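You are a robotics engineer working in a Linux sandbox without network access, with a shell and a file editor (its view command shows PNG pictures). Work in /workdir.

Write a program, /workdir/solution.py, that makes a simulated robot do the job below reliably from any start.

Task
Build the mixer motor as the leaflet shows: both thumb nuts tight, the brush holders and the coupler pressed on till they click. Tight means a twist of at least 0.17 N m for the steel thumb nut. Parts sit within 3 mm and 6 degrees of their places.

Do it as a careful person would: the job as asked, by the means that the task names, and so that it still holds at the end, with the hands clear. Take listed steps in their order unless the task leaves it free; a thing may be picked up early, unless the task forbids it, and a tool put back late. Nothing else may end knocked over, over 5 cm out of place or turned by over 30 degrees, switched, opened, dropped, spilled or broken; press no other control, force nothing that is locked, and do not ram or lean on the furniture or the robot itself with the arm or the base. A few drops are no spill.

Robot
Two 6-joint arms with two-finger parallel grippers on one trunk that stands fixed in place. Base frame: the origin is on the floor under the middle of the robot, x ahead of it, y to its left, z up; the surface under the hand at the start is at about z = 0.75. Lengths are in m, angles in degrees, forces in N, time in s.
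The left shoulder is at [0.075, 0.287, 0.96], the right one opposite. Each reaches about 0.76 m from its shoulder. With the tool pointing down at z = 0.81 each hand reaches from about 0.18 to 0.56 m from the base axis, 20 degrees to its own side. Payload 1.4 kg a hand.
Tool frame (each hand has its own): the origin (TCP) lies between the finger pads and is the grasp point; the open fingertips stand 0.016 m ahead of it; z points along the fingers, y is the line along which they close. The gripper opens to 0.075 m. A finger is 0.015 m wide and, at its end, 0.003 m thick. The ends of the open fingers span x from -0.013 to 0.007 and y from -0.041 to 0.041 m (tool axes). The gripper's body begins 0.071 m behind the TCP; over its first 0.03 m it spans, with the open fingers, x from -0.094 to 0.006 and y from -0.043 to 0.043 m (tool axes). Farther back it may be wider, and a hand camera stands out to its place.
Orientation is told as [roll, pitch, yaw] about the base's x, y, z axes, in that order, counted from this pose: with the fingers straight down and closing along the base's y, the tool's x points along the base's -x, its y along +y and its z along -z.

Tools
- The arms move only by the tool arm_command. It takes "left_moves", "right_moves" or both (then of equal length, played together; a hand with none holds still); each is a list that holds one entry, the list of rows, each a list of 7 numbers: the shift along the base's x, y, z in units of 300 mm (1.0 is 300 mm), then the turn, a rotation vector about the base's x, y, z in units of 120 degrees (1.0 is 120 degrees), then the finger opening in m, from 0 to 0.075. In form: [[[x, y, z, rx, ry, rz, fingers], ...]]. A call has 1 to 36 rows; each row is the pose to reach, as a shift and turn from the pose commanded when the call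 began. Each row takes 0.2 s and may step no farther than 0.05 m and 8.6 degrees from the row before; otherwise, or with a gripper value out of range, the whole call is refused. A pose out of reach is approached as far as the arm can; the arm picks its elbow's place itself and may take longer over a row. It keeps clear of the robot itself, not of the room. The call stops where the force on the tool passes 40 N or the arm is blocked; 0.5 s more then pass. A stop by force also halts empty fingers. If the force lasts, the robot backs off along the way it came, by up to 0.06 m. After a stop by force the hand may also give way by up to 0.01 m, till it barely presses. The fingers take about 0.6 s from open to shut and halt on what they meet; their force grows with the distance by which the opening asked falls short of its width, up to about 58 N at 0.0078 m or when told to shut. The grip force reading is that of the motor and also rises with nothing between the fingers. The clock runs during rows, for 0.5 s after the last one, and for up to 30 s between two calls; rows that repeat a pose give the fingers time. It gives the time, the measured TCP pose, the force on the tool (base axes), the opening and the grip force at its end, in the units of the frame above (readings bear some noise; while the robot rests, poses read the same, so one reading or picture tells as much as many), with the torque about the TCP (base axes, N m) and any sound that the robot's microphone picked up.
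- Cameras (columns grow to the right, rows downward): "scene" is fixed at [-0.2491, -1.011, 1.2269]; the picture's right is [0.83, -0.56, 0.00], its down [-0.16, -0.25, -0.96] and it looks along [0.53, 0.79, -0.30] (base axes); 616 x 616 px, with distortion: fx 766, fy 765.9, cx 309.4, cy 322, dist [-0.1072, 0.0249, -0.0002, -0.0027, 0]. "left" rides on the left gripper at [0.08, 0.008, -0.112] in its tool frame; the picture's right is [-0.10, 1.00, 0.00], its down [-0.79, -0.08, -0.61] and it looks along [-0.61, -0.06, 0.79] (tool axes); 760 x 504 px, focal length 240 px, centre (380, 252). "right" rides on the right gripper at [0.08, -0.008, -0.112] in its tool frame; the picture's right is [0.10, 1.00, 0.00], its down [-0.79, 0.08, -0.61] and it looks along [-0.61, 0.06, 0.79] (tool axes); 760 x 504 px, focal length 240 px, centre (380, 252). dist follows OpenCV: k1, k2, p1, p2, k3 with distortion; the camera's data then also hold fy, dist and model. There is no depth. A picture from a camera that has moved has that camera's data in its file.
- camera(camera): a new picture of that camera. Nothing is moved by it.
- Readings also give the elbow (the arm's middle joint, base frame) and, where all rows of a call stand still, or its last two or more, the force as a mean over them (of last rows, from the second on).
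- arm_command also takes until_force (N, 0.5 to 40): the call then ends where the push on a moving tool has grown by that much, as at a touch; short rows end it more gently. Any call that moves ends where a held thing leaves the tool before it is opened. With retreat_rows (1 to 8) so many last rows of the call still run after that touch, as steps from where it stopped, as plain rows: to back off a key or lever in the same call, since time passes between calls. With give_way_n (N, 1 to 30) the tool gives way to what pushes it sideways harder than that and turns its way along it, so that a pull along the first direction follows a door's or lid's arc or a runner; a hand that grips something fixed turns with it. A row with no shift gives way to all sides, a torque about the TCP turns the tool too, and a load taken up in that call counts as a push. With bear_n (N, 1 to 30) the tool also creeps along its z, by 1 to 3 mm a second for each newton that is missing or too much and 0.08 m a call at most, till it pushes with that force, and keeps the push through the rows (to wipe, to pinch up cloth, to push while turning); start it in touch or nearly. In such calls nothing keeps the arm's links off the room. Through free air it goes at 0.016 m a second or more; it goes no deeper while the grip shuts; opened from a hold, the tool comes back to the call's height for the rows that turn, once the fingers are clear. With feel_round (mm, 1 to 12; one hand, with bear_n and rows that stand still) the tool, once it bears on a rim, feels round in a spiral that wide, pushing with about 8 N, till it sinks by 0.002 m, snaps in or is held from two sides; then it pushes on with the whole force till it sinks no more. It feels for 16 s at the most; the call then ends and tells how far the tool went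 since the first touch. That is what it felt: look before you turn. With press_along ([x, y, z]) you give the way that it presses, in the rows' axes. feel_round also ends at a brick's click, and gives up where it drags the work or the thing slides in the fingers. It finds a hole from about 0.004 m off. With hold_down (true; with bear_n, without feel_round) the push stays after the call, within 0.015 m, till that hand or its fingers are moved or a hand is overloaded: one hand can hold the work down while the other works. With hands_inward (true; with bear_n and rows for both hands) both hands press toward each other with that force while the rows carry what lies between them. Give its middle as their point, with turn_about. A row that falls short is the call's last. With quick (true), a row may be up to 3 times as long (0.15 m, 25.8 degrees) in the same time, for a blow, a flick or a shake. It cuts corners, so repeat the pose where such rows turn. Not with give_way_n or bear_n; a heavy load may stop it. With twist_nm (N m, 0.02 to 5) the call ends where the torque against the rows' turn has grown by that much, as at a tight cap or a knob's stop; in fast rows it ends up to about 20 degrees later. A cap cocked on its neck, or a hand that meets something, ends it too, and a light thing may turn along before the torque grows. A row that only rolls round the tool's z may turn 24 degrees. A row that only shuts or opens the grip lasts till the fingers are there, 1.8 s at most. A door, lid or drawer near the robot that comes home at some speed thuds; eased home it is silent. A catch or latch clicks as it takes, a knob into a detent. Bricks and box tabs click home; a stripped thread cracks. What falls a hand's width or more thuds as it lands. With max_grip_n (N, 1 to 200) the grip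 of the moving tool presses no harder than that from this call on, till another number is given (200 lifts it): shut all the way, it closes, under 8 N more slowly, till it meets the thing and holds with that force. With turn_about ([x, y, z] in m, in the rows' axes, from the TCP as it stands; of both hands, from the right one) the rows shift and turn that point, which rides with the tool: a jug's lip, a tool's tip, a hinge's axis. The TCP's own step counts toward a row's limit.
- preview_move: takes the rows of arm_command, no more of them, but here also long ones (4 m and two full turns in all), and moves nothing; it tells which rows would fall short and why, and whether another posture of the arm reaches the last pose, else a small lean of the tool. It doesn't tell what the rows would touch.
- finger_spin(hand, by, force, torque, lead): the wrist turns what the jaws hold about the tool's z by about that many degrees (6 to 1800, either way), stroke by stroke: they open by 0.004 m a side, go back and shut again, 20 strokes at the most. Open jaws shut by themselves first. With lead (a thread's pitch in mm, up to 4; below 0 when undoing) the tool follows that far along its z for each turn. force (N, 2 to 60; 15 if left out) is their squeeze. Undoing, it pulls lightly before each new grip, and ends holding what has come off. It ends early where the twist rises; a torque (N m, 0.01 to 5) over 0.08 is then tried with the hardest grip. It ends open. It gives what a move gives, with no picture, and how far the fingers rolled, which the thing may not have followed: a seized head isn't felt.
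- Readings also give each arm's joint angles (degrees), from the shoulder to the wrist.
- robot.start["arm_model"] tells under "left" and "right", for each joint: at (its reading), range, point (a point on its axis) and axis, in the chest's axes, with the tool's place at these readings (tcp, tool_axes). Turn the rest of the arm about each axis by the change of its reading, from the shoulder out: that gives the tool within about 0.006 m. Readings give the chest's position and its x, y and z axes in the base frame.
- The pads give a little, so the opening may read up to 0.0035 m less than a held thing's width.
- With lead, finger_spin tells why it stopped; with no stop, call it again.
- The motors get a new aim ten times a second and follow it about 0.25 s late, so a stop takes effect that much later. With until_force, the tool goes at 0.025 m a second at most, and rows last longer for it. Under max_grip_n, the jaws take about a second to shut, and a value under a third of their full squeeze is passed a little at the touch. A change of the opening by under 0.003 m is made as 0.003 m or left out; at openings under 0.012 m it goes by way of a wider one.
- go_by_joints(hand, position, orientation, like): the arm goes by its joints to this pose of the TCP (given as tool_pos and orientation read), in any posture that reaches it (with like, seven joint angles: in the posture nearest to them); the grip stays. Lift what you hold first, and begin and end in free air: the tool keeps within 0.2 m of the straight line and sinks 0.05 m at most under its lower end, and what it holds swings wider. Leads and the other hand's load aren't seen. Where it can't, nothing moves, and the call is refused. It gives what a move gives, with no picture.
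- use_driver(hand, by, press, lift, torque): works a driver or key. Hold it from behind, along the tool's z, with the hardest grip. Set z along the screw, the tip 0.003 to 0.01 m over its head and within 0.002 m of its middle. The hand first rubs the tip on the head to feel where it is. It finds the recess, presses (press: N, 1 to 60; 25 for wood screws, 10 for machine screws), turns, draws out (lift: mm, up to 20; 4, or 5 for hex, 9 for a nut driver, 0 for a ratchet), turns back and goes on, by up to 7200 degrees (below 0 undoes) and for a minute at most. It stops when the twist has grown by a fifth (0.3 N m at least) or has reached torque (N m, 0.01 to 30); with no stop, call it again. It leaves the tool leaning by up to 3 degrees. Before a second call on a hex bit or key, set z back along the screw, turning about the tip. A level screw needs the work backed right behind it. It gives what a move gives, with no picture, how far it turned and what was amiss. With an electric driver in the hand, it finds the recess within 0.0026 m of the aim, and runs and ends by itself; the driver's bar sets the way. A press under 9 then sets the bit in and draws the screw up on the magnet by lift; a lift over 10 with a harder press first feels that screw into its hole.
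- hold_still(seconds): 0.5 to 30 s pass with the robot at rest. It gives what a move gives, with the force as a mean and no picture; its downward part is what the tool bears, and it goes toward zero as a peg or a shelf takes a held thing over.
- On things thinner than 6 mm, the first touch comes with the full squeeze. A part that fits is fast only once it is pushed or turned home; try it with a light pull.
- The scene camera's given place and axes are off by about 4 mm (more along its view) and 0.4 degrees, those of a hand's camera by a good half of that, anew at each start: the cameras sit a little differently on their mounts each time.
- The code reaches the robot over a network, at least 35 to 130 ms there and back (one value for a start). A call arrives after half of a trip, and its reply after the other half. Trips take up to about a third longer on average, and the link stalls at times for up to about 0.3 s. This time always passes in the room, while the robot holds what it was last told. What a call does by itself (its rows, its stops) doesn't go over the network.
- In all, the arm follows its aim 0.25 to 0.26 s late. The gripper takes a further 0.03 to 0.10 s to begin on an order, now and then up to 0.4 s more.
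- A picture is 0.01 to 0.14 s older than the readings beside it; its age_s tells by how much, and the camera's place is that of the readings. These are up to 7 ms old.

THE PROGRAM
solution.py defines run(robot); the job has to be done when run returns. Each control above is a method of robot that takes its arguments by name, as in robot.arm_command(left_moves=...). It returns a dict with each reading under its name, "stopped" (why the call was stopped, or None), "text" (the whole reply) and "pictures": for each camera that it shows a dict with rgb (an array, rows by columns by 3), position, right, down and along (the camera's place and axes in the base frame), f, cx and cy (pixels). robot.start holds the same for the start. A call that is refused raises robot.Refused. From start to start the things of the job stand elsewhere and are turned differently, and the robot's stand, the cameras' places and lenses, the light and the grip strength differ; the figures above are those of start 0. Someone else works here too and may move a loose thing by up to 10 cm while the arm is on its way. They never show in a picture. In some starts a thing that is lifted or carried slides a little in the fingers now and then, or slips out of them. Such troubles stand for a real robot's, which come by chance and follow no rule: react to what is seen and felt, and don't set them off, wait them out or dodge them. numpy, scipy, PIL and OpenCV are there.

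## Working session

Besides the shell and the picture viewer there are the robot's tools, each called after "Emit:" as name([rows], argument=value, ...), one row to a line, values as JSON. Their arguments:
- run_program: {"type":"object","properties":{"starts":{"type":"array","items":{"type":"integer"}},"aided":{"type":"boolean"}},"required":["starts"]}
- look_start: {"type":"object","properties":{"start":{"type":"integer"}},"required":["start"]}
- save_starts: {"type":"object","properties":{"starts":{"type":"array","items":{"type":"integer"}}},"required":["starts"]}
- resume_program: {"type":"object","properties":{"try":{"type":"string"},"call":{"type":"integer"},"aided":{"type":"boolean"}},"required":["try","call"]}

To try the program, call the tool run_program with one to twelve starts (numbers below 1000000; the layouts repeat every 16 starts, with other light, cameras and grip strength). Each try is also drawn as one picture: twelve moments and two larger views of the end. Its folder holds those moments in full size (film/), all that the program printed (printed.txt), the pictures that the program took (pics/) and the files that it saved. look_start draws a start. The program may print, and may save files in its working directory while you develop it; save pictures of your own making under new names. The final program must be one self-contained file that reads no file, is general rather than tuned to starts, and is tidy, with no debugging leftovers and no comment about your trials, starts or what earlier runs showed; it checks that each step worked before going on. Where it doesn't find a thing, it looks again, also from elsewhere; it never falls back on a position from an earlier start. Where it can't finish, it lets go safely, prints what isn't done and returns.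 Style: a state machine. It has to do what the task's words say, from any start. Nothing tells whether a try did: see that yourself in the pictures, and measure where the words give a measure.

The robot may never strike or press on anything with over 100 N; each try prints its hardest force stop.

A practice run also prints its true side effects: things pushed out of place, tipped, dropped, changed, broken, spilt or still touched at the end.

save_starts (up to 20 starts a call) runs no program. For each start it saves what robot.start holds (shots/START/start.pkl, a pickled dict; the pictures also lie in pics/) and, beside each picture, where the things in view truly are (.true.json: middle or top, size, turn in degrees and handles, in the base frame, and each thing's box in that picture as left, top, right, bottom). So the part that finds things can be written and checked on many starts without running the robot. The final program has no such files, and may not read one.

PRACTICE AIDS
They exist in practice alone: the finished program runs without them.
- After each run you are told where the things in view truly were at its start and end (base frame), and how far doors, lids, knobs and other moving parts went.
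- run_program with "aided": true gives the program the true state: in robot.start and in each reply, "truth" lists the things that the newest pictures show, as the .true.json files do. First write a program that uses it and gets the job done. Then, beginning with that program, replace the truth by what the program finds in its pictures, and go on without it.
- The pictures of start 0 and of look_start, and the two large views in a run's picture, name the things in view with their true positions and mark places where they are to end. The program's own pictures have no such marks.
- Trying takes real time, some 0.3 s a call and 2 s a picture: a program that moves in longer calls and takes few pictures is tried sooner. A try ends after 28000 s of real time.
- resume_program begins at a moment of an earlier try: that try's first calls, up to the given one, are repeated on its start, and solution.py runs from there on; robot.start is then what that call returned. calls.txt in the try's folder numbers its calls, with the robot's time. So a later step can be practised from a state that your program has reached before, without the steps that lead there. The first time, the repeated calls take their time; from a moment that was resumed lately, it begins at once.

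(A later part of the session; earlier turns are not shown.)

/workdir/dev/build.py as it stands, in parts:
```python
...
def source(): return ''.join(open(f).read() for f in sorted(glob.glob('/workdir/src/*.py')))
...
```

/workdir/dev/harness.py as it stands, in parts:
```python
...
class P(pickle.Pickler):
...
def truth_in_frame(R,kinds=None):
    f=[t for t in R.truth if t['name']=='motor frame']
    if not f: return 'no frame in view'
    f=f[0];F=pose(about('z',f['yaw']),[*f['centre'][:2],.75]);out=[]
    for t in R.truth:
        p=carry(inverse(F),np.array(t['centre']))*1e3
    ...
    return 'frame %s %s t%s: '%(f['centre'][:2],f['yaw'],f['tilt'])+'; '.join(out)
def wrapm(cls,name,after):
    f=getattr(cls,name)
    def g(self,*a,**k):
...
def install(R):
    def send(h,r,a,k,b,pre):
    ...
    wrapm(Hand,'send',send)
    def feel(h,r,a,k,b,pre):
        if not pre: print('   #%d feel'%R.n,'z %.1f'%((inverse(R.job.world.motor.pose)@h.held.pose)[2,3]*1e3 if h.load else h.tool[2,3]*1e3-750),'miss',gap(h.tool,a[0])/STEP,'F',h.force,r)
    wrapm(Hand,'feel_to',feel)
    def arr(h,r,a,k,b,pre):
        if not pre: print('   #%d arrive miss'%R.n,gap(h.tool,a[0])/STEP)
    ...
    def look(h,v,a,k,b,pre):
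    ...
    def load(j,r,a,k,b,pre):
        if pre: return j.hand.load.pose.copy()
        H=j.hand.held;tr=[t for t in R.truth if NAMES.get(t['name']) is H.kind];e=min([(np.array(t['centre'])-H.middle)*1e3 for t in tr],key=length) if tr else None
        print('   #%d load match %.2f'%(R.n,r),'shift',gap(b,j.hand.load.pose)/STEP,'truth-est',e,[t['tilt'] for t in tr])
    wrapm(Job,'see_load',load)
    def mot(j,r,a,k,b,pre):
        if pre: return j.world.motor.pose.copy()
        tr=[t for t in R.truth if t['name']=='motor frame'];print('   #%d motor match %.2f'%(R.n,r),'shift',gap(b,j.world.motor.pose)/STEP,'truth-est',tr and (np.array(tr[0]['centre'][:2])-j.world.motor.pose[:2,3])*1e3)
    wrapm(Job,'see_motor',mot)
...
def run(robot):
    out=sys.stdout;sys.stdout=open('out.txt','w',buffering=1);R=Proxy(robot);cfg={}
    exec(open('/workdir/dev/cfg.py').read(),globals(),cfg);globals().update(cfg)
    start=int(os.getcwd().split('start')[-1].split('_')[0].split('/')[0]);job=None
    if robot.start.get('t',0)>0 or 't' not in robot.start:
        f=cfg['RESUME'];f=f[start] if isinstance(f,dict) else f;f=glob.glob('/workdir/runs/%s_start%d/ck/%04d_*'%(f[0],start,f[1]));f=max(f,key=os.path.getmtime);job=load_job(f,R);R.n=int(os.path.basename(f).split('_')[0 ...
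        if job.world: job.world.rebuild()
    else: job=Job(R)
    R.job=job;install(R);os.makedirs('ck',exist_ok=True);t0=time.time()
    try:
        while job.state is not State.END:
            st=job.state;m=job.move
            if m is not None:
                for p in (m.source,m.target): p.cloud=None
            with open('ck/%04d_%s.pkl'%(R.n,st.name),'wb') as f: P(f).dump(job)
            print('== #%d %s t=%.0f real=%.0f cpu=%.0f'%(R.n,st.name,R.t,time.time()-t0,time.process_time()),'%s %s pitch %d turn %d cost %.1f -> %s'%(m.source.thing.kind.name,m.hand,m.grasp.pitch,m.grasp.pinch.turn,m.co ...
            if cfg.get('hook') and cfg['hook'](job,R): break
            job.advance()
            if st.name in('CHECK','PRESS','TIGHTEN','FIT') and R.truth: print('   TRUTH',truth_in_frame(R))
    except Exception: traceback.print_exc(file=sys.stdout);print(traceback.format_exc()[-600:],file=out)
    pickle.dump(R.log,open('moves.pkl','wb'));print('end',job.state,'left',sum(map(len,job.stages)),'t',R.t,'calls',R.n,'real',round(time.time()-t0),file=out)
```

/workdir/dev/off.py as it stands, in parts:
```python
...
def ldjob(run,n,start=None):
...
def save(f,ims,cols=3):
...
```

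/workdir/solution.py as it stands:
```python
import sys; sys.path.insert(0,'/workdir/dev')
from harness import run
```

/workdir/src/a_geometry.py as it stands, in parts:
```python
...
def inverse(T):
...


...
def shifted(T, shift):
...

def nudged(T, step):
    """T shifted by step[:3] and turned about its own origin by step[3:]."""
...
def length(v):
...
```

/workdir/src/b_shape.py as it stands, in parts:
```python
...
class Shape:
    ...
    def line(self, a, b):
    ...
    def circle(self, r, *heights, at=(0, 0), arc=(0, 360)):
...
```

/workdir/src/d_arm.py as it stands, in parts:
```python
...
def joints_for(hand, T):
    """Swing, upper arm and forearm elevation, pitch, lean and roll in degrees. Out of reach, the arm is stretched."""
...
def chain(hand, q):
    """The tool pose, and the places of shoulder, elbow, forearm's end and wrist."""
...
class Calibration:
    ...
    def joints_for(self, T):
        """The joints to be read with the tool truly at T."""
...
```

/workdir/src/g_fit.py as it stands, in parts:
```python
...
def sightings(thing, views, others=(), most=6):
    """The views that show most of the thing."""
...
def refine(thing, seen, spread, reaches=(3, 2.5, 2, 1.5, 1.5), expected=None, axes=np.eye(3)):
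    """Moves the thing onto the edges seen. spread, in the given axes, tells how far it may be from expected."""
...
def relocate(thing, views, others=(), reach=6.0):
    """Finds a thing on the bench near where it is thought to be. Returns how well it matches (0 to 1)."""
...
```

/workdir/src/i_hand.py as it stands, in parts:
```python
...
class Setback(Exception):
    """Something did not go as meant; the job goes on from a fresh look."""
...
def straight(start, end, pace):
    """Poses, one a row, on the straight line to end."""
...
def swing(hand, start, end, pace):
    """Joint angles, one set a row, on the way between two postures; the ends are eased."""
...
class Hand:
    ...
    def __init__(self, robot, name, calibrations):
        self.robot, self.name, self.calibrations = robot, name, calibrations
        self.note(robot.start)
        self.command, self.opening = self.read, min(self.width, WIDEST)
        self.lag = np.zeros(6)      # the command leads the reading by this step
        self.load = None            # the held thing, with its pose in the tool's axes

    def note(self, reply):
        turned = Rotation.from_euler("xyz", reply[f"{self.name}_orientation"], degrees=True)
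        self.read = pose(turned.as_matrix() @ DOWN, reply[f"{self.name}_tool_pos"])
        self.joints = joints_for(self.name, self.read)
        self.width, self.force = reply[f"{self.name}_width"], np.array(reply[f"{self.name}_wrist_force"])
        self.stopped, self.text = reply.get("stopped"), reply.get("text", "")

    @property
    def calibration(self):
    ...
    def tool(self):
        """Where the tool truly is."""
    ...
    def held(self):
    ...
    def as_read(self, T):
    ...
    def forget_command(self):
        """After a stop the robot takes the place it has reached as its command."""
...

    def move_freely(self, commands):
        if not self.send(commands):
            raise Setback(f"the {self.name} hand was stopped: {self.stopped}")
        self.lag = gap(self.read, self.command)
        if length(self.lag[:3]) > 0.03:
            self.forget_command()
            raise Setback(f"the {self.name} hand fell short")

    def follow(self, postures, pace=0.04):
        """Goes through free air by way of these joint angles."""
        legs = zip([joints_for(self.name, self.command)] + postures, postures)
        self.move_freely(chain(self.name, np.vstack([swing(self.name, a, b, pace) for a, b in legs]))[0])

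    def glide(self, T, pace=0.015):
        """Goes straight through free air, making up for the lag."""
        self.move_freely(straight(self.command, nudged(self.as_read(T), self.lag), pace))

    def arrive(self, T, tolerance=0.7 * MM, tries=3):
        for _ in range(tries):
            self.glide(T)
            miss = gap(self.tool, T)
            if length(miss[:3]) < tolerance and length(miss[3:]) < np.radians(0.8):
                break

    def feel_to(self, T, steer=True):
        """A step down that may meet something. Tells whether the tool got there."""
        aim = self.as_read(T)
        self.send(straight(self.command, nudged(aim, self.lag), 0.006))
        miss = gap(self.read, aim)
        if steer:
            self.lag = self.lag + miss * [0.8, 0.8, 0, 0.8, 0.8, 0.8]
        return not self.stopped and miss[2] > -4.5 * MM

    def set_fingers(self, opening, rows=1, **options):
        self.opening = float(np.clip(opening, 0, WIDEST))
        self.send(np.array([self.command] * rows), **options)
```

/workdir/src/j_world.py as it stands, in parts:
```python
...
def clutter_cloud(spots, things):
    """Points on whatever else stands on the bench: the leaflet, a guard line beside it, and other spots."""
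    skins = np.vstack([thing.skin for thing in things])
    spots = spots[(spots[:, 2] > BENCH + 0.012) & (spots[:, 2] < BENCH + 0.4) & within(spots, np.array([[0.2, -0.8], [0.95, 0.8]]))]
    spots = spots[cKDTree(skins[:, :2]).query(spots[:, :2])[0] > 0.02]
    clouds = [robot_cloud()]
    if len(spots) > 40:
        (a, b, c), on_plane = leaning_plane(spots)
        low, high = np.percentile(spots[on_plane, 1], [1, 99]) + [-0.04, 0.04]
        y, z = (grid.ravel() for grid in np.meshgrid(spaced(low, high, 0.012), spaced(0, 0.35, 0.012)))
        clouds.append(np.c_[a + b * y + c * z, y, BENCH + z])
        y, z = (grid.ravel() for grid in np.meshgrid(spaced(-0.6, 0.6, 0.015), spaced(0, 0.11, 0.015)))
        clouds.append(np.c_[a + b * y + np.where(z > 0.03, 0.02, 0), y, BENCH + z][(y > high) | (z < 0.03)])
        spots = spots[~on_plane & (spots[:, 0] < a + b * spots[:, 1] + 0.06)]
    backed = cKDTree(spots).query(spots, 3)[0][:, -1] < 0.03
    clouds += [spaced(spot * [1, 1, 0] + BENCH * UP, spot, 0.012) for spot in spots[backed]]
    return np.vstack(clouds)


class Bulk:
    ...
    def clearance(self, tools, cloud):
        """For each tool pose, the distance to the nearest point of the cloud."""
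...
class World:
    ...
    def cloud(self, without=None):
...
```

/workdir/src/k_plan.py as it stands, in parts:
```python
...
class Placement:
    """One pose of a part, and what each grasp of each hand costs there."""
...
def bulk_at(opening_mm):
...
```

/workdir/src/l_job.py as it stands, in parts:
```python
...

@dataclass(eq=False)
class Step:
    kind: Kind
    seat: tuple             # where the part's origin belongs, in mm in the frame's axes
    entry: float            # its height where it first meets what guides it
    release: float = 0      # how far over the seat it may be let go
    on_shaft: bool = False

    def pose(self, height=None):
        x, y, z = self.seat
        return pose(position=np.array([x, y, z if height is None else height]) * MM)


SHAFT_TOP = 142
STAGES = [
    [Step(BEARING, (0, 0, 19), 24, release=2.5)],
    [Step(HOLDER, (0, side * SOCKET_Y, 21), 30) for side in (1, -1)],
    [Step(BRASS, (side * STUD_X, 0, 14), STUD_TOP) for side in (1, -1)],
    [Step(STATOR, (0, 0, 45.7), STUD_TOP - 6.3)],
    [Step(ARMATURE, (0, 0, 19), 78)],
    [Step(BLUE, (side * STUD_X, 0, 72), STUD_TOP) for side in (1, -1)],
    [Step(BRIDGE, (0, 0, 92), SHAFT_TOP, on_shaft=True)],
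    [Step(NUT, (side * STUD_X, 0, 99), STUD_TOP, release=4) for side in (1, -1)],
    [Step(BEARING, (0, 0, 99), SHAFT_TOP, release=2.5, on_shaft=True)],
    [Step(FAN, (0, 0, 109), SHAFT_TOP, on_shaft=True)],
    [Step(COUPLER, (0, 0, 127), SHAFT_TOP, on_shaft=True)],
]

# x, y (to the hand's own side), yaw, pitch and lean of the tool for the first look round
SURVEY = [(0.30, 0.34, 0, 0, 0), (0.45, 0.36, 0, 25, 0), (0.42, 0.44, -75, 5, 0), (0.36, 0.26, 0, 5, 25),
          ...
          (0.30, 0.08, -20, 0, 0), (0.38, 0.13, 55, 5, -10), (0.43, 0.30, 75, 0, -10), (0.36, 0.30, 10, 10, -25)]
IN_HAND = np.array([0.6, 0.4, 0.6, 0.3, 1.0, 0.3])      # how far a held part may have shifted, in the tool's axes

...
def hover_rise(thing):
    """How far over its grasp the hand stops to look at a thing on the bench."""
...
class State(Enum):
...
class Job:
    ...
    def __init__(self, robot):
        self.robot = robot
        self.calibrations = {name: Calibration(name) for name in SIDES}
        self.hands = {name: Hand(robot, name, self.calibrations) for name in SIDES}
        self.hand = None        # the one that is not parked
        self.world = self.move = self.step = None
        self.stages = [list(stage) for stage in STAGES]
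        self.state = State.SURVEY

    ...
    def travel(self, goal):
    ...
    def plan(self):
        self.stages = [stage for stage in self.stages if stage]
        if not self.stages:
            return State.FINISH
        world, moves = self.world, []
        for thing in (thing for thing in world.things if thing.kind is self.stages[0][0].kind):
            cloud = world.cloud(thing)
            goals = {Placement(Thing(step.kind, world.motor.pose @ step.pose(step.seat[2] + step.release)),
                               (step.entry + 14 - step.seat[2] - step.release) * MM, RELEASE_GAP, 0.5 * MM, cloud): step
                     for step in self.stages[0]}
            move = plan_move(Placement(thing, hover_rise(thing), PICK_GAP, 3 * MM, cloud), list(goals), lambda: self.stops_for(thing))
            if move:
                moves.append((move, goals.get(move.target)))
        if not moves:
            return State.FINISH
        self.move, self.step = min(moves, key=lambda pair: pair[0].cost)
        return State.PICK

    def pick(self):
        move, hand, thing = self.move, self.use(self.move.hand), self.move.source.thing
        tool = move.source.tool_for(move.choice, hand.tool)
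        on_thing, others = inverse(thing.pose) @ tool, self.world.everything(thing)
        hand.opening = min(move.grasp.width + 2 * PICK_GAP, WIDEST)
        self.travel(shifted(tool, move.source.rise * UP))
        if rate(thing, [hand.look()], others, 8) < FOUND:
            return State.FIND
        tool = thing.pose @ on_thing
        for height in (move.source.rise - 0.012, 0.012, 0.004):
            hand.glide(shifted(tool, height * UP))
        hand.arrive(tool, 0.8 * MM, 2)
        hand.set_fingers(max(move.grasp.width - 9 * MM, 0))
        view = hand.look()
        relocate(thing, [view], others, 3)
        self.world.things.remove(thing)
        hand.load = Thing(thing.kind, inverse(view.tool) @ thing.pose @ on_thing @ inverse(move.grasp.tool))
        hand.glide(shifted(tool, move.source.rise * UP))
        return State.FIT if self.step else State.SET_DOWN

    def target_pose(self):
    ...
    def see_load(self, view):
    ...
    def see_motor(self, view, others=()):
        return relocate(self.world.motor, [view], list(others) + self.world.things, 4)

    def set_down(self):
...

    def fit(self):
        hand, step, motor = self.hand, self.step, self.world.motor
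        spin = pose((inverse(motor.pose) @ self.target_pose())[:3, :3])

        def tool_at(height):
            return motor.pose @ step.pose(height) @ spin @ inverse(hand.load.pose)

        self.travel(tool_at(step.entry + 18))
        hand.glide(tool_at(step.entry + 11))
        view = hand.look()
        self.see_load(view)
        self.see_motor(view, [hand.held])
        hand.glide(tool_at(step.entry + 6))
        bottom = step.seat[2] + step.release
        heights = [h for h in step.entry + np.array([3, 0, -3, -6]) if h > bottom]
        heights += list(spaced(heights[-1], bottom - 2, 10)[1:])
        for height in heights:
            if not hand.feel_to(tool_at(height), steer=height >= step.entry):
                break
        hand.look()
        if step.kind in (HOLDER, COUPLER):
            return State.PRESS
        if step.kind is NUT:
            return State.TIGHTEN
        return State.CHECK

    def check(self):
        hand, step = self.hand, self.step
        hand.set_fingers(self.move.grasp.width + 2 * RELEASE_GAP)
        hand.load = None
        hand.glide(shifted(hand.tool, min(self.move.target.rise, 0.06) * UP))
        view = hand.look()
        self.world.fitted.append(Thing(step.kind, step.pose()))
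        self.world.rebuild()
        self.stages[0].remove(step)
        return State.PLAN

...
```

Emit:
resume_program(try="009_start2", call=114, aided=true)

```text
start 2: the program ran to its end; ended at 220 s after 43 calls; force stops 0; side effects: mx brush0 is still touched; picture: runs/016_start2/film.png
truly, at the start (base frame, m): motor frame middle [0.41, 0.037, 0.804], turned -96.0 degrees; ball bearing middle [0.447, 0.344, 0.755], turned 143.0 degrees; ball bearing middle [0.234, -0.092, 0.755], turned -29.0 degrees; long brass pillar middle [0.486, 0.206, 0.769], turned -89.0 degrees; short blue pillar middle [0.334, 0.023, 0.76], turned 97.0 degrees; long brass pillar middle [0.254, -0.004, 0.769], turned -25.0 degrees; short blue pillar middle [0.272, -0.297, 0.76], turned 68.0 degrees; stator middle [0.236, 0.163, 0.766], turned 111.0 degrees; armature middle [0.374, -0.083, 0.811], turned -154.0 degrees; bearing bridge middle [0.402, 0.19, 0.756], turned 15.0 degrees; cooling fan middle [0.338, 0.374, 0.759], turned 93.0 degrees; brush holder middle [0.462, -0.356, 0.758], turned -41.0 degrees; steel thumb nut middle [0.495, 0.061, 0.757], turned -114.0 degrees; brush holder middle [0.368, -0.302, 0.758], turned -130.0 degrees; steel thumb nut middle [0.273, -0.172, 0.757], turned -178.0 degrees; black coupler middle [0.324, 0.29, 0.759], turned 113.0 degrees
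truly, at the end (base frame, m): motor frame middle [0.41, 0.037, 0.804], turned -97.0 degrees; ball bearing middle [0.447, 0.344, 0.755], turned 143.0 degrees; ball bearing middle [0.41, 0.037, 0.774], turned -44.0 degrees; long brass pillar middle [0.486, 0.206, 0.769], turned -89.0 degrees; short blue pillar middle [0.334, 0.023, 0.76], turned 97.0 degrees; long brass pillar middle [0.254, -0.004, 0.769], turned -25.0 degrees; short blue pillar middle [0.272, -0.297, 0.76], turned 68.0 degrees; stator middle [0.236, 0.163, 0.766], turned 111.0 degrees; armature middle [0.374, -0.083, 0.811], turned -154.0 degrees; bearing bridge middle [0.402, 0.19, 0.756], turned 15.0 degrees; cooling fan middle [0.338, 0.374, 0.759], turned 93.0 degrees; brush holder middle [0.384, 0.041, 0.809], turned -100.0 degrees; steel thumb nut middle [0.495, 0.061, 0.757], turned -114.0 degrees; brush holder middle [0.368, -0.302, 0.758], turned -130.0 degrees; steel thumb nut middle [0.273, -0.172, 0.757], turned -178.0 degrees; black coupler middle [0.324, 0.29, 0.759], turned 113.0 degrees
end State.PRESS left 14 t 219.6 calls 157 real 70
```

```bash
cd /workdir; d=$(ls -d runs/* | tail -1); grep -v '#' $d/out.txt
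```

```text
resumed /workdir/runs/009_start2/ck/0114_PRESS.pkl
same [0. 0. 0.] [ 0.32  1.29 -3.87 -0.35  0.12 -0.02] [41.4, 58.0, 0.0, 52.0, 69.7, 87.5, 53.1] [0.2 0.2 0.1]
same [0. 0. 0.] [ 0.32  1.29 -3.87 -0.35  0.12 -0.02] [41.4, 57.9, 0.0, 52.0, 69.7, 87.5, 53.1] [0.6 0.1 0. ]
same [0. 0. 0.] [ 0.32  1.29 -3.87 -0.35  0.12 -0.02] [41.4, 57.9, 0.0, 52.0, 69.7, 87.5, 53.1] [0.5 0.1 0. ]
same [0. 0. 0.] [ 0.32  1.29 -3.87 -0.35  0.12 -0.02] [41.4, 57.9, 0.0, 52.0, 69.7, 87.5, 53.1] [-0.4  0.3  1.1]
hold [0. 0. 0.] [ 0.42  1.29 -3.87 -0.35  0.12 -0.02] [41.4, 57.9, 0.0, 52.0, 69.7, 87.5, 53.1] [ 0.   0.7 -0.4]
hold [0. 0. 0.] [ 0.42  1.29 -3.77 -0.35  0.12 -0.02] [41.4, 57.9, 0.0, 52.0, 69.7, 87.5, 53.1] [-0.4  0.  -0.6]
hold [0. 0. 0.] [ 0.42  1.29 -3.77 -0.37  0.02 -0.02] [41.4, 57.9, 0.0, 52.0, 69.7, 87.5, 53.1] [ 0.1  0.  -1. ]
tiny [ 0.01 -0.01 -0.02] [ 0.42  1.29 -3.77 -0.37  0.02 -0.02] [41.4, 57.9, 0.0, 52.0, 69.7, 87.5, 53.1] [-0.2  0.1 -0.7]
tiny [-0.02  0.01  0.02] [ 0.42  1.29 -3.77 -0.37  0.02 -0.02] [41.4, 57.9, 0.0, 52.0, 69.7, 87.5, 53.1] [-0.6  0.  -0.6]
tiny [0.   0.01 0.  ] [ 0.52  1.29 -3.67 -0.37  0.02 -0.02] [41.4, 57.9, 0.0, 51.9, 69.7, 87.5, 53.1] [-0.7 -0.6  0.2]
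tiny [ 0.02  0.01 -0.02] [ 0.52  1.29 -3.67 -0.37  0.02 -0.02] [41.4, 57.9, 0.0, 51.9, 69.7, 87.5, 53.1] [ 0.1  0.  -0.4]
tiny [ 0.01 -0.02  0.01] [ 0.52  1.29 -3.67 -0.37  0.02 -0.12] [41.4, 57.9, 0.0, 51.9, 69.7, 87.5, 53.1] [-0.1  0.1  0.2]
tiny [-0.01  0.01  0.  ] [ 0.52  1.29 -3.67 -0.37  0.02 -0.12] [41.4, 57.9, 0.0, 51.9, 69.7, 87.5, 53.1] [ 0.   0.6 -0.9]
z [0. 0. 0.] [ 0.52  1.29 -3.67 -0.37  0.02 -0.12] [41.4, 57.9, 0.0, 51.9, 69.7, 87.5, 53.1] [ 0.2  0.2 -0.6]
z [ 0.   0.  -0.5] [ 0.52  1.29 -3.67 -0.27  0.   -0.12] [41.4, 57.9, 0.0, 51.9, 69.7, 87.5, 53.1] [ 0.4 -0.2 -1. ]
z [ 0.  0. -1.] [ 0.22  1.29 -4.07 -0.35  0.12 -0.02] [41.4, 57.9, 0.0, 52.1, 69.6, 87.5, 53.1] [ 1.2  1.7 -0.3]
z [ 0.   0.  -1.5] [ 0.92  0.69 -4.07 -0.35  0.12 -0.12] [41.3, 57.9, 0.0, 52.1, 69.6, 87.5, 53.0] [ 0.1  0.5 -0.8]
z [ 0.  0. -2.] [ 0.12  0.29 -4.97 -0.35  0.12 -0.02] [41.4, 57.9, 0.0, 52.4, 69.5, 87.5, 53.1] [ 0.7  0.5 -0.4]
z [ 0.   0.  -2.5] [-0.18 -0.51 -6.27 -0.53  0.26 -0.11] [41.3, 57.8, 0.0, 52.9, 69.2, 87.5, 53.0] [-3.2 -2.7 -2.8]
z [ 0.  0. -3.] [-0.38 -0.11 -5.97 -0.43  0.24 -0.01] [41.4, 57.7, 0.0, 52.9, 69.2, 87.5, 53.1] [ 0.4  0.5 -0.1]
z [ 0.   0.  -3.5] [-0.38 -0.11 -5.97 -0.43  0.24 -0.01] [41.4, 57.7, 0.0, 52.9, 69.2, 87.5, 53.1] [-0.4 -0.1 -1. ]
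z [ 0.  0. -4.] [-0.18  0.09 -6.77 -0.45  0.14 -0.11] [41.4, 57.7, 0.0, 53.1, 68.9, 87.5, 53.1] [ 0.9  0.2 -0.8]
z [ 0.   0.  -4.5] [-0.18 -0.01 -6.77 -0.45  0.14 -0.11] [41.4, 57.7, 0.0, 53.1, 68.9, 87.5, 53.1] [0.5 1.5 0.7]
z [ 0.  0. -5.] [-0.18 -0.01 -6.77 -0.45  0.14 -0.11] [41.4, 57.7, 0.0, 53.1, 68.9, 87.5, 53.1] [ 1.8  1.6 -0.1]
z [ 0.   0.  -5.5] [-1.38 -0.81 -8.77 -0.43  0.24 -0.01] [41.4, 57.6, 0.0, 53.8, 68.4, 87.5, 53.1] [0.9 1.7 0.9]
z [ 0.  0. -6.] [-1.18 -1.01 -8.87 -0.43  0.24 -0.11] [41.3, 57.6, 0.0, 53.8, 68.4, 87.5, 53.1] [-0.3 -0.6 -0.3]
z [ 0.   0.  -6.5] [-1.18 -0.31 -8.77 -0.35  0.12 -0.02] [41.4, 57.6, 0.0, 53.8, 68.3, 87.5, 53.1] [0.4 0.8 0.6]
z [ 0.  0. -7.] [-0.48 -0.01 -9.07 -0.37  0.02 -0.02] [41.4, 57.6, 0.0, 53.9, 68.1, 87.5, 53.1] [ 0.6  1.5 -1. ]
z [ 0.   0.  -7.5] [-0.48 -0.01 -9.07 -0.27  0.   -0.02] [41.4, 57.6, 0.0, 53.9, 68.1, 87.5, 53.1] [-0.4  0.2 -1.2]
z4 [ 0.  0. -8.] [-0.48 -0.01 -9.07 -0.37  0.02 -0.02] [41.4, 57.6, 0.0, 53.9, 68.1, 87.5, 53.1] [ 0.6  1.2 -0.7]
z4 [ 0.   0.  -8.5] [ -0.68   0.19 -10.27  -0.27   0.    -0.02] [41.4, 57.6, 0.0, 54.1, 67.9, 87.5, 53.1] [0.3 1.1 0.1]
z4 [ 0.  0. -9.] [-0.48  0.69 -9.87 -0.27  0.   -0.02] [41.5, 57.6, 0.0, 54.0, 67.9, 87.5, 53.1] [-0.5 -0.9  0.6]
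z4 [ 0.   0.  -9.5] [ 0.02  0.69 -9.87 -0.2  -0.11 -0.02] [41.4, 57.6, 0.0, 54.0, 67.7, 87.5, 53.1] [-0.2  0.3  0.2]
z4 [  0.   0. -10.] [ -1.18  -0.31 -12.57  -0.35   0.12  -0.02] [41.4, 57.6, 0.0, 54.6, 67.4, 87.5, 53.1] [ 0.9 -0.9 -0.2]
z4 [  0.    0.  -10.5] [ -1.18  -0.31 -12.57  -0.35   0.12  -0.02] [41.4, 57.6, 0.0, 54.6, 67.4, 87.5, 53.1] [-0.7 -0.2 -0.4]
z4 [  0.   0. -11.] [ -1.18  -0.31 -12.47  -0.35   0.12  -0.02] [41.4, 57.6, 0.0, 54.6, 67.4, 87.5, 53.1] [-0.3 -0.3 -0.8]
z4 [  0.    0.  -11.5] [ -0.68   0.19 -11.87  -0.27   0.    -0.02] [41.4, 57.6, 0.0, 54.5, 67.4, 87.5, 53.1] [-1.  -0.6 -1.1]
z4 [  0.   0. -12.] [ -0.68   0.29 -11.87  -0.27   0.    -0.02] [41.4, 57.6, 0.0, 54.5, 67.4, 87.5, 53.1] [-0.8 -0.8  0.5]
z4 [  0.    0.  -12.5] [  0.42   0.89 -11.07  -0.1   -0.13  -0.03] [41.4, 57.6, 0.0, 54.2, 67.4, 87.5, 53.1] [-1.4 -0.8  0.2]
hold [  0.    0.  -12.5] [  0.42   0.89 -11.07  -0.1   -0.13  -0.03] [41.4, 57.6, 0.0, 54.1, 67.4, 87.5, 53.1] [-0.4 -0.8 -0.4]
hold [  0.    0.  -12.5] [  0.42   0.89 -11.07  -0.1   -0.13  -0.03] [41.4, 57.6, 0.0, 54.1, 67.4, 87.5, 53.1] [-1.3  0.   0. ]
hold [  0.    0.  -12.5] [  0.42   0.89 -11.07  -0.12  -0.23  -0.03] [41.4, 57.7, 0.0, 54.1, 67.4, 87.5, 53.1] [-0.3  0.1 -0.1]
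```

```bash
cd /workdir/dev
cat > t11.py <<'E'
from off import *
j=ldjob('009',113,7);W=j.world
for t in W.things:
  if t.kind is HOLDER:
    P=Placement(t,hover_rise(t),PICK_GAP,3*MM,W.cloud(t));b0=P.costs.copy();P.check()
    print(t.middle,t.pose[:3,2])
    for g,(a,b) in zip(P.grasps,zip(b0[1].T,P.costs[1].T)):
        if np.isfinite(a).any(): print(g.pinch.turn,g.pitch,a,b,[bulk_at(48).clearance(P.tools[k:k+1,P.grasps.index(g)],P.cloud)*1e3 for k in range(2)])
print([(t.kind.name,t.middle) for t in W.things])
E
python3 t11.py
```

```text
[ 0.45 -0.25  0.76] [ 0.97  0.25 -0.  ]
0 78 [0.68  inf] [inf inf] [array([-2.93]), array([0.08])]
0 90 [0.5 inf] [inf inf] [array([-1.86]), array([4.64])]
[('peg board', array([ 0.4 , -0.28,  0.76])), ('bridge', array([ 0.21, -0.03,  0.76])), ('fan', array([0.2 , 0.13, 0.76])), ('stator', array([0.34, 0.14, 0.77])), ('armature', array([ 0.31, -0.2 ,  0.81])), ('blue pillar', array([ 0.34, -0.27,  0.76])), ('brass pillar', array([ 0.45, -0.32,  0.77])), ('blue pillar', array([ 0.29, -0.35,  0.76])), ('bearing', array([0.4 , 0.31, 0.75])), ('thumb nut', array([ 0.25, -0.23,  0.76])), ('thumb nut', array([ 0.45, -0.19,  0.76])), ('brass pillar', array([0.31, 0.07, 0.77])), ('coupler', array([0.43, 0.18, 0.76])), ('brush holder', array([ 0.45, -0.25,  0.76]))]
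```

```bash
cd /workdir/dev; cat >> off.py <<'E'
def topview(W,extra=(),S=1000):
    im=np.full((int(.75*S),int(1.3*S),3),255,np.uint8);px=lambda p:(int((.65-p[1])*S),int((.85-p[0])*S))
    for x in np.arange(.1,.85,.1): cv2.line(im,px((x,-.65)),px((x,.65)),(225,225,225));cv2.putText(im,'%.1f'%x,px((x,.64)),0,.4,0)
    for y in np.arange(-.6,.65,.1): cv2.line(im,px((.1,y)),px((.85,y)),(225,225,225));cv2.putText(im,'%.1f'%y,px((.11,y)),0,.4,0)
    C=W.cloud()
    for p in C[np.argsort(C[:,2])]: cv2.circle(im,px(p),1,tuple(int(c) for c in cv2.applyColorMap(np.uint8([[np.clip((p[2]-.75)/.15*255,0,255)]]),cv2.COLORMAP_JET)[0,0]),-1)
    for t in W.things: cv2.putText(im,t.kind.name[:5],px(t.middle+[.015,-.012,0]),0,.4,0)
    for P in extra:
        for p in P: cv2.circle(im,px(p),2,(255,0,255),-1)
    return im
E
cat > t11.py <<'E'
from off import *
j=ldjob('009',113,7);j2=ldjob('009',113,2)
save('/tmp/a.png',[topview(j.world),topview(j2.world)],1)
E
python3 t11.py
```

```text
(no output)
```

View /tmp/a.png

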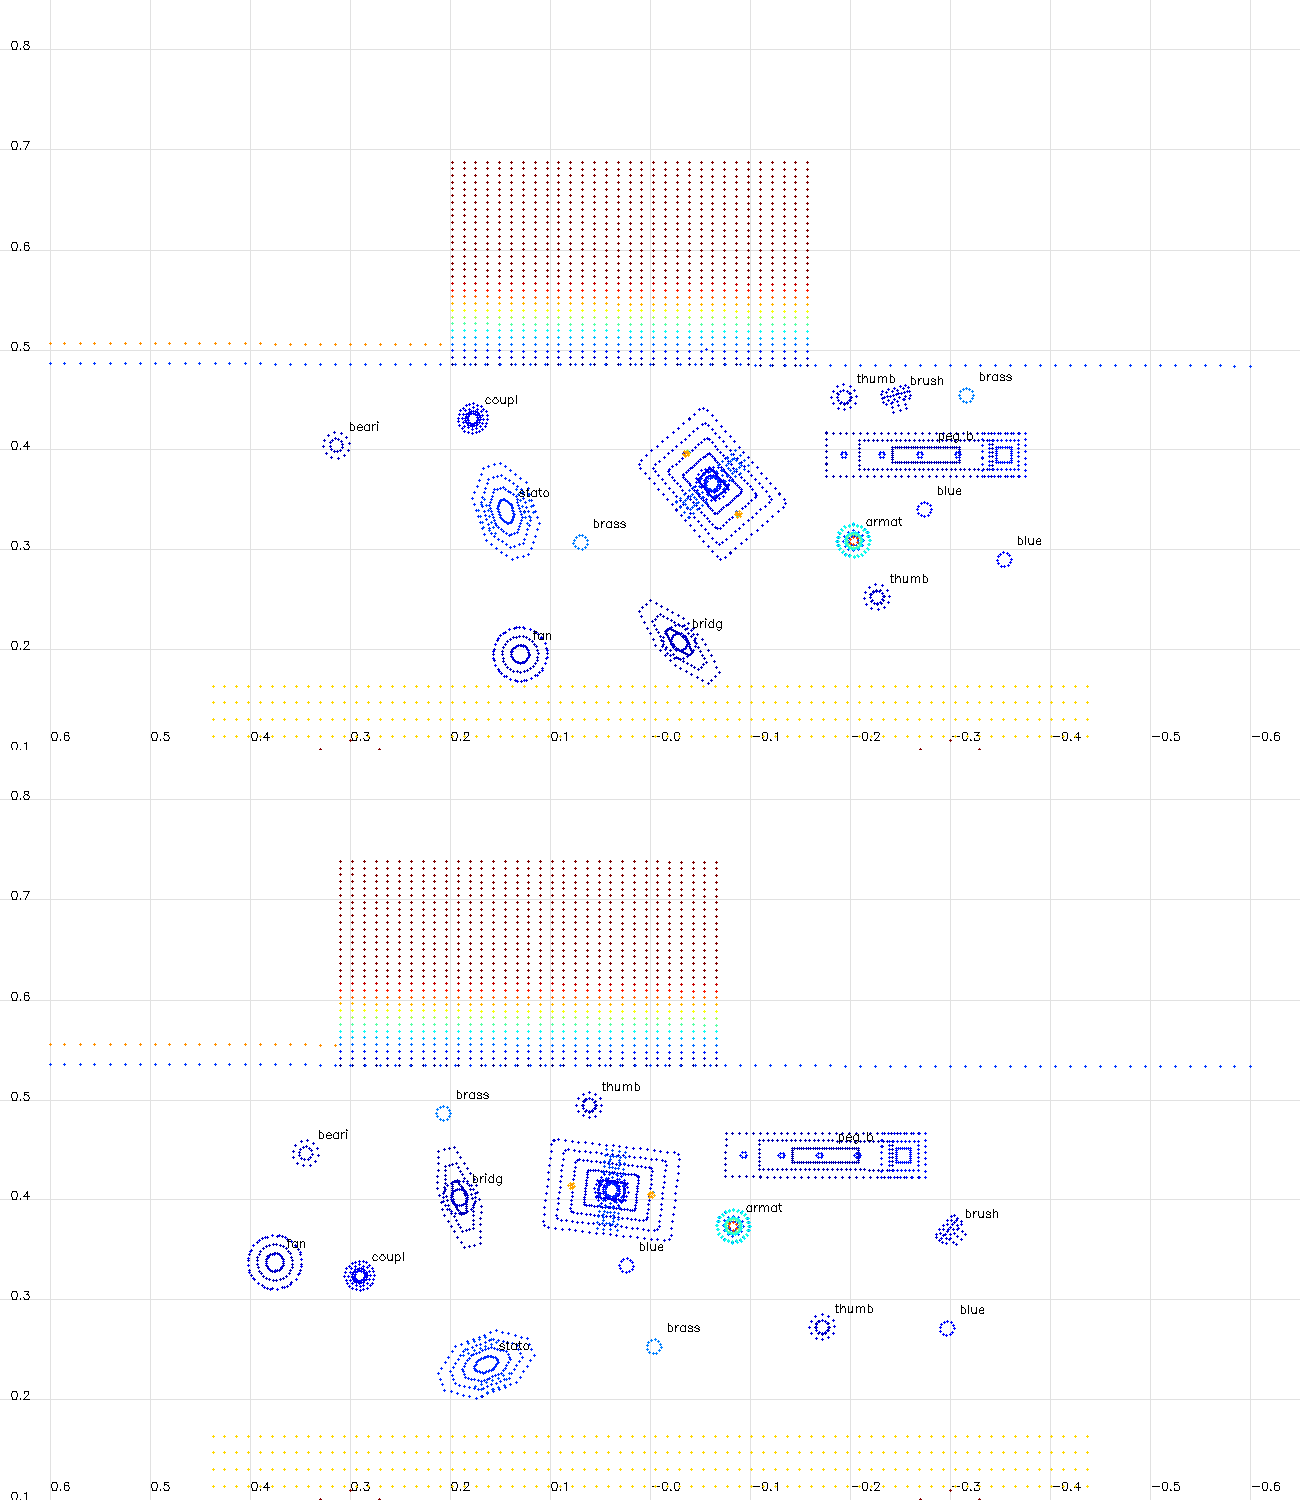

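```bash
cd /workdir; python3 - <<'E'
s=open('src/i_hand.py').read()
a=s.index('    def move_freely');
s=s[:a]+'''    def move_freely(self, commands):
        if not self.send(commands):
            raise Setback(f"the {self.name} hand was stopped: {self.stopped}")
        lead = gap(self.read, self.command)
        if length(lead[:3]) > 0.03:
            self.forget_command()
            raise Setback(f"the {self.name} hand fell short")
        self.lag = self.lag + 0.4 * (lead - self.lag)

    def follow(self, postures, pace=0.04):
        """Goes through free air by way of these joint angles."""
        legs = zip([joints_for(self.name, self.command)] + postures, postures)
        self.move_freely(chain(self.name, np.vstack([swing(self.name, a, b, pace) for a, b in legs]))[0])

    def aim(self, T):
        """The command that should bring the tool to T."""
        return nudged(self.as_read(T), self.lag)

    def glide(self, T, pace=0.015):
        self.move_freely(straight(self.command, self.aim(T), pace))

    def arrive(self, T, tolerance=MM, tries=4):
        """Glides to T until friction leaves the tool close enough."""
        for _ in range(tries):
            self.glide(T)
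            if np.abs(gap(self.tool, T)[:3]).max() < tolerance:
                break

    def work_to(self, T, radius=0.0, pace=MM, linger=0):
        """Goes slowly toward T against whatever it meets, circling on the way to find a hole."""
        end = self.aim(T)
        way = np.array(list(straight(self.command, end, pace)) + [end] * linger)
        rows = np.arange(len(way))
        phase, size = 1.4 * rows, radius * np.minimum(1, rows[::-1] / 4)
        self.send(shifted(way, size[:, None] * np.c_[np.cos(phase), np.sin(phase), 0 * phase]))

    def set_fingers(self, opening, rows=1, **options):
        self.opening = float(np.clip(opening, 0, WIDEST))
        self.send(np.array([self.command] * rows), **options)
'''
s=s.replace('''        self.stopped, self.text = reply.get("stopped"), reply.get("text", "")
''','''        self.stopped, self.text = reply.get("stopped"), reply.get("text", "")
        self.clicks += any(line.startswith("heard") and ("snap" in line or "click" in line) for line in self.text.splitlines())
''').replace('''        self.note(robot.start)
''','''        self.clicks = 0
        self.note(robot.start)
''')
open('src/i_hand.py','w').write(s)

s=open('src/l_job.py').read()
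a=s.index('@dataclass(eq=False)\nclass Step');b=s.index('# x, y (to the hand')
s=s[:a]+'''@dataclass(eq=False)
class Step:
    kind: Kind
    seat: tuple             # where the part's origin belongs, in mm in the frame's axes
    gates: tuple            # its heights where it has to find a hole or a pin
    release: float = 0      # how far over the seat it may be let go

    def pose(self, height=None):
        x, y, z = self.seat
        return pose(position=np.array([x, y, z if height is None else height]) * MM)


SHAFT_TOP = 142
STAGES = [
    [Step(BEARING, (0, 0, 19), (24,), release=2)],
    [Step(HOLDER, (0, side * SOCKET_Y, 21), (30,)) for side in (1, -1)],
    [Step(BRASS, (side * STUD_X, 0, 14), (STUD_TOP,)) for side in (1, -1)],
    [Step(STATOR, (0, 0, 45.7), (STUD_TOP - 6.3,))],
    [Step(ARMATURE, (0, 0, 19), (80, 44, 29))],
    [Step(BLUE, (side * STUD_X, 0, 72), (STUD_TOP,)) for side in (1, -1)],
    [Step(BRIDGE, (0, 0, 92), (SHAFT_TOP, STUD_TOP))],
    [Step(NUT, (side * STUD_X, 0, 99), (STUD_TOP,), release=4) for side in (1, -1)],
    [Step(BEARING, (0, 0, 99), (SHAFT_TOP, 105), release=2)],
    [Step(FAN, (0, 0, 109), (SHAFT_TOP,))],
    [Step(COUPLER, (0, 0, 127), (SHAFT_TOP,))],
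]

'''+s[b:]
s=s.replace("(step.entry + 14 - step.seat[2]","(step.gates[0] + 14 - step.seat[2]")
s=s.replace('''        for height in (move.source.rise - 0.012, 0.012, 0.004):
            hand.glide(shifted(tool, height * UP))
        hand.arrive(tool, 0.8 * MM, 2)
''','''        hand.arrive(shifted(tool, (move.source.rise - 0.008) * UP), 2 * MM, 2)
        hand.glide(shifted(tool, 0.004 * UP), 0.01)
        hand.arrive(tool)
''')
s=s.replace('''        return relocate(self.world.motor, [view], list(others) + self.world.things, 4)
''','''        motor, others = self.world.motor, list(others) + self.world.things
        relocate(motor, [view], others, 4)
        return refine(motor, sightings(motor, [view], others), AS_SEEN, (2, 1.5, 1.5), motor.settled)
''')
s=s.replace("IN_HAND = ","AS_SEEN = np.array([20, 20, 1.5, 0.25, 0.25, 20])      # as ON_BENCH, with the camera's error\nIN_HAND = ")
a=s.index('    def fit(self)');b=s.index('    def check(self)')
s=s[:a]+'''    def tool_at(self, height):
        """The tool's pose with the held part at this height over its seat's place."""
        return self.world.motor.pose @ self.step.pose(height) @ self.spin @ inverse(self.hand.load.pose)

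    def height(self):
        return (inverse(self.world.motor.pose) @ self.hand.held.pose)[2, 3] / MM

    def see_work(self):
        view = self.hand.look()
        self.see_load(view)
        self.see_motor(view, [self.hand.held])

    def fit(self):
        hand, step = self.hand, self.step
        self.spin = pose((inverse(self.world.motor.pose) @ self.target_pose())[:3, :3])
        self.travel(self.tool_at(step.gates[0] + 16))
        bottom = step.seat[2] + step.release
        for gate in step.gates:
            for radius in (1.5, 2.5, 3.5, 3.5, 4.5):
                if gate == step.gates[0]:
                    hand.arrive(self.tool_at(gate + 7), 1.5 * MM, 2)
                else:
                    hand.work_to(self.tool_at(gate + 5), pace=5 * MM)
                self.see_work()
                hand.work_to(self.tool_at(max(gate - 8, bottom - 4)), radius * MM, linger=5)
                if step.kind is HOLDER or step.kind is NUT or self.height() < max(gate - 4, bottom + 1):
                    break
            else:
                raise Setback("it does not go in")
        if step.kind in (HOLDER, COUPLER):
            return State.PRESS
        if step.kind is NUT:
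            return State.TIGHTEN
        if self.height() > bottom + 1:
            hand.work_to(self.tool_at(bottom - 2), pace=5 * MM, linger=1)
        self.see_work()
        return State.CHECK

    def press(self):
        hand, step = self.hand, self.step
        clicks = hand.clicks
        hand.work_to(self.tool_at(step.seat[2] - 6), 2 * MM, 2 * MM, 2)
        for depth in range(12, 70, 8):
            hand.work_to(self.tool_at(step.seat[2] - depth), pace=3 * MM)
            if hand.clicks > clicks or hand.force[2] > 30:
                break
        hand.work_to(self.tool_at(self.height() + 1), pace=6 * MM)
        self.see_work()
        return State.CHECK if hand.clicks > clicks else State.FIT

'''+s[b:]
s=s.replace("self.world = self.move = self.step = None","self.world = self.move = self.step = self.spin = None")
open('src/l_job.py','w').write(s)

s=open('src/j_world.py').read()
s=s.replace("np.c_[a + b * y + np.where(z > 0.03, 0.02, 0), y, BENCH + z]","np.c_[a + b * y + 0.02, y, BENCH + z]")
open('src/j_world.py','w').write(s)

s=open('dev/harness.py').read()
a=s.index("    def feel(h");b=s.index("    def arr(h")
s=s[:a]+'''    def feel(h,r,a,k,b,pre):
        if not pre: print('   #%d work'%R.n,a[1:],'at',(inverse(R.job.world.motor.pose)@h.held.pose)[:3,3]*1e3 if h.load else h.tool[2,3]*1e3-750,'miss',gap(h.tool,a[0])/STEP,'F',h.force)
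    wrapm(Hand,'work_to',feel)
'''+s[b:]
s=s.replace("""print('   #%d motor match %.2f'%(R.n,r),'shift',gap(b,j.world.motor.pose)/STEP,'truth-est',tr and (np.array(tr[0]['centre'][:2])-j.world.motor.pose[:2,3])*1e3)""","""print('   #%d motor match %.2f'%(R.n,r),'shift',gap(b,j.world.motor.pose)/STEP,'part at',j.hand.load and (inverse(j.world.motor.pose)@j.hand.held.pose)[:3,3]*1e3,j.hand.load and truth_in_frame(R,[j.hand.load.kind]).split(':')[-1])""")
s=s.replace("""'truth-est',e,[t['tilt'] for t in tr])""","""'truth-est',e)""")
s=s.replace("if st.name in('CHECK','PRESS','TIGHTEN','FIT') and R.truth","if st.name in('CHECK','TIGHTEN') and R.truth")
open('dev/harness.py','w').write(s)
E
rm runs/008_start*/cal.pkl; cat > dev/cfg.py <<'E'
def hook(job,R): return job.state.name in('TIGHTEN','FIND')
E
```

```text
(no output)
```

Emit:
run_program(starts=[2,13,7], aided=true)

```text
start 2: the program ran to its end; ended at 293 s after 183 calls; force stops 0; side effects: mx frame is still touched; picture: runs/017_start2/film.png
truly, at the start (base frame, m): motor frame middle [0.41, 0.037, 0.804], turned -96.0 degrees; ball bearing middle [0.447, 0.344, 0.755], turned 143.0 degrees; ball bearing middle [0.234, -0.092, 0.755], turned -29.0 degrees; long brass pillar middle [0.486, 0.206, 0.769], turned -89.0 degrees; short blue pillar middle [0.334, 0.023, 0.76], turned 97.0 degrees; long brass pillar middle [0.254, -0.004, 0.769], turned -25.0 degrees; short blue pillar middle [0.272, -0.297, 0.76], turned 68.0 degrees; stator middle [0.236, 0.163, 0.766], turned 111.0 degrees; armature middle [0.374, -0.083, 0.811], turned -154.0 degrees; bearing bridge middle [0.402, 0.19, 0.756], turned 15.0 degrees; cooling fan middle [0.338, 0.374, 0.759], turned 93.0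 degrees; brush holder middle [0.462, -0.356, 0.758], turned -41.0 degrees; steel thumb nut middle [0.495, 0.061, 0.757], turned -114.0 degrees; brush holder middle [0.368, -0.302, 0.758], turned -130.0 degrees; steel thumb nut middle [0.273, -0.172, 0.757], turned -178.0 degrees; black coupler middle [0.324, 0.29, 0.759], turned 113.0 degrees
truly, at the end (base frame, m): motor frame middle [0.382, -0.277, 0.821], turned -39.0 degrees; ball bearing middle [0.447, 0.344, 0.755], turned 143.0 degrees; ball bearing middle [0.385, -0.276, 0.791], turned -9.0 degrees; long brass pillar middle [0.486, 0.206, 0.769], turned -89.0 degrees; short blue pillar middle [0.334, 0.023, 0.76], turned 97.0 degrees; long brass pillar middle [0.254, -0.004, 0.769], turned -25.0 degrees; short blue pillar middle [0.272, -0.297, 0.76], turned 68.0 degrees; stator middle [0.236, 0.163, 0.766], turned 111.0 degrees; armature middle [0.34, -0.164, 0.768], turned 157.0 degrees; bearing bridge middle [0.402, 0.19, 0.756], turned 15.0 degrees; cooling fan middle [0.338, 0.374, 0.759], turned 93.0 degrees; brush holder middle [0.366, -0.298, 0.797], turned -41.0 degrees; steel thumb nut middle [0.495, 0.061, 0.757], turned -114.0 degrees; brush holder middle [0.369, -0.302, 0.758], turned -156.0 degrees; steel thumb nut middle [0.273, -0.172, 0.757], turned -178.0 degrees; black coupler middle [0.324, 0.29, 0.759], turned 113.0 degrees
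^^^^^^^^^^^^^^^^^^^^^
  File "/workdir/src/l_job.py", line 90, in travel
    hand.follow(list(hand.calibration.joints_for(tools)))
    ~~~~~~~~~~~^^^^^^^^^^^^^^^^^^^^^^^^^^^^^^^^^^^^^^^^^^
  File "/workdir/src/i_hand.py", line 103, in follow
    self.move_freely(chain(self.name, np.vstack([swing(self.name, a, b, pace) for a, b in legs]))[0])
    ~~~~~~~~~~~~~~~~^^^^^^^^^^^^^^^^^^^^^^^^^^^^^^^^^^^^^^^^^^^^^^^^^^^^^^^^^^^^^^^^^^^^^^^^^^^^^^^^^
  File "/workdir/src/i_hand.py", line 97, in move_freely
    raise Setback(f"the {self.name} hand fell short")
harness.Setback: the right hand fell short

end State.PICK left 13 t 293.2 calls 183 real 302

start 13: the program ran to its end; ended at 323 s after 208 calls; force stops 0; side effects: mx stator is still touched; picture: runs/017_start13/film.png
truly, at the start (base frame, m): motor frame middle [0.419, 0.102, 0.804], turned -96.0 degrees; ball bearing middle [0.259, 0.059, 0.755], turned 102.0 degrees; ball bearing middle [0.313, 0.04, 0.755], turned -39.0 degrees; long brass pillar middle [0.51, 0.135, 0.769], turned 95.0 degrees; short blue pillar middle [0.326, 0.25, 0.76], turned -145.0 degrees; long brass pillar middle [0.504, 0.049, 0.769], turned 107.0 degrees; short blue pillar middle [0.495, -0.328, 0.76], turned -175.0 degrees; stator middle [0.208, 0.166, 0.766], turned -143.0 degrees; armature middle [0.375, -0.057, 0.811], turned -110.0 degrees; bearing bridge middle [0.384, 0.269, 0.756], turned -93.0 degrees; cooling fan middle [0.304, 0.326, 0.759], turned -160.0 degrees; brush holder middle [0.393, -0.268, 0.758], turned 15.0 degrees; steel thumb nut middle [0.233, -0.128, 0.757], turned 45.0 degrees; brush holder middle [0.249, -0.288, 0.758], turned -100.0 degrees; steel thumb nut middle [0.509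, -0.142, 0.757], turned -73.0 degrees; black coupler middle [0.296, 0.125, 0.759], turned -178.0 degrees
truly, at the end (base frame, m): motor frame middle [0.419, 0.102, 0.804], turned -96.0 degrees; ball bearing middle [0.42, 0.103, 0.774], turned 90.0 degrees; ball bearing middle [0.313, 0.04, 0.755], turned -39.0 degrees; long brass pillar middle [0.424, 0.142, 0.783], turned 89.0 degrees; short blue pillar middle [0.326, 0.25, 0.76], turned -145.0 degrees; long brass pillar middle [0.416, 0.062, 0.783], turned 150.0 degrees; short blue pillar middle [0.495, -0.328, 0.76], turned -175.0 degrees; stator middle [0.417, 0.104, 0.868], turned -96.0 degrees; armature middle [0.375, -0.057, 0.811], turned -110.0 degrees; bearing bridge middle [0.384, 0.269, 0.756], turned -93.0 degrees; cooling fan middle [0.304, 0.326, 0.759], turned -160.0 degrees; brush holder middle [0.391, 0.105, 0.782], turned 84.0 degrees; steel thumb nut middle [0.233, -0.128, 0.757], turned 45.0 degrees; brush holder middle [0.447, 0.1, 0.783], turned -95.0 degrees; steel thumb nut middle [0.509, -0.142, 0.757], turned -73.0 degrees; black coupler middle [0.296, 0.125, 0.759], turned -178.0 degrees
view, [self.hand.held])
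    ~~~~~~~~~~~~~~^^^^^^^^^^^^^^^^^^^^^^^^
  File "/workdir/dev/harness.py", line 42, in g
    b=after(self,None,a,k,None,True);r=f(self,*a,**k);after(self,r,a,k,b,False);return r
                                       ~^^^^^^^^^^^^^
  File "/workdir/src/l_job.py", line 186, in see_motor
    return refine(motor, sightings(motor, [view], others), AS_SEEN, (2, 1.5, 1.5), motor.settled)
  File "/workdir/src/g_fit.py", line 94, in refine
    shifts += [K[:, 6] - K[:, :6] @ step for K in own]
ValueError: operands could not be broadcast together with shapes (0,3) (0,) (0,3) 

end State.FIT left 10 t 323.3 calls 208 real 316

start 7: the program ran to its end; ended at 194 s after 115 calls; force stops 0; side effects: none; picture: runs/017_start7/film.png
truly, at the start (base frame, m): motor frame middle [0.367, -0.063, 0.804], turned 41.0 degrees; ball bearing middle [0.404, 0.313, 0.755], turned -7.0 degrees; ball bearing middle [0.45, 0.12, 0.755], turned 18.0 degrees; long brass pillar middle [0.308, 0.069, 0.769], turned -54.0 degrees; short blue pillar middle [0.29, -0.353, 0.76], turned 157.0 degrees; long brass pillar middle [0.454, -0.316, 0.769], turned 35.0 degrees; short blue pillar middle [0.34, -0.274, 0.76], turned 137.0 degrees; stator middle [0.338, 0.144, 0.766], turned -163.0 degrees; armature middle [0.309, -0.203, 0.811], turned 16.0 degrees; bearing bridge middle [0.208, -0.029, 0.756], turned 43.0 degrees; cooling fan middle [0.196, 0.13, 0.759], turned -66.0 degrees; brush holder middle [0.45, -0.246, 0.758], turned -165.0 degrees; steel thumb nut middle [0.452, -0.194, 0.757], turned 95.0 degrees; brush holder middle [0.314, -0.473, 0.758], turned -68.0 degrees; steel thumb nut middle [0.253, -0.227, 0.757], turned 34.0 degrees; black coupler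 middle [0.431, 0.177, 0.759], turned 72.0 degrees
truly, at the end (base frame, m): motor frame middle [0.367, -0.063, 0.804], turned 41.0 degrees; ball bearing middle [0.404, 0.313, 0.755], turned -7.0 degrees; ball bearing middle [0.367, -0.062, 0.774], turned -19.0 degrees; long brass pillar middle [0.308, 0.069, 0.769], turned -54.0 degrees; short blue pillar middle [0.29, -0.353, 0.76], turned 157.0 degrees; long brass pillar middle [0.454, -0.316, 0.769], turned 35.0 degrees; short blue pillar middle [0.34, -0.274, 0.76], turned 137.0 degrees; stator middle [0.338, 0.144, 0.766], turned -163.0 degrees; armature middle [0.309, -0.203, 0.811], turned 16.0 degrees; brush holder middle [0.533, -0.286, 0.758], turned -157.0 degrees; steel thumb nut middle [0.452, -0.194, 0.757], turned 95.0 degrees; brush holder middle [0.385, -0.084, 0.783], turned -142.0 degrees; steel thumb nut middle [0.253, -0.227, 0.757], turned 34.0 degrees; black coupler middle [0.431, 0.177, 0.759], turned 72.0 degrees; peg board middle [0.395, -0.275, 0.761], turned -90.0 degrees; wire brush middle [0.62, -0.2, 0.77], turned -20.0 degrees
end State.FIND left 13 t 193.5 calls 115 real 178
```

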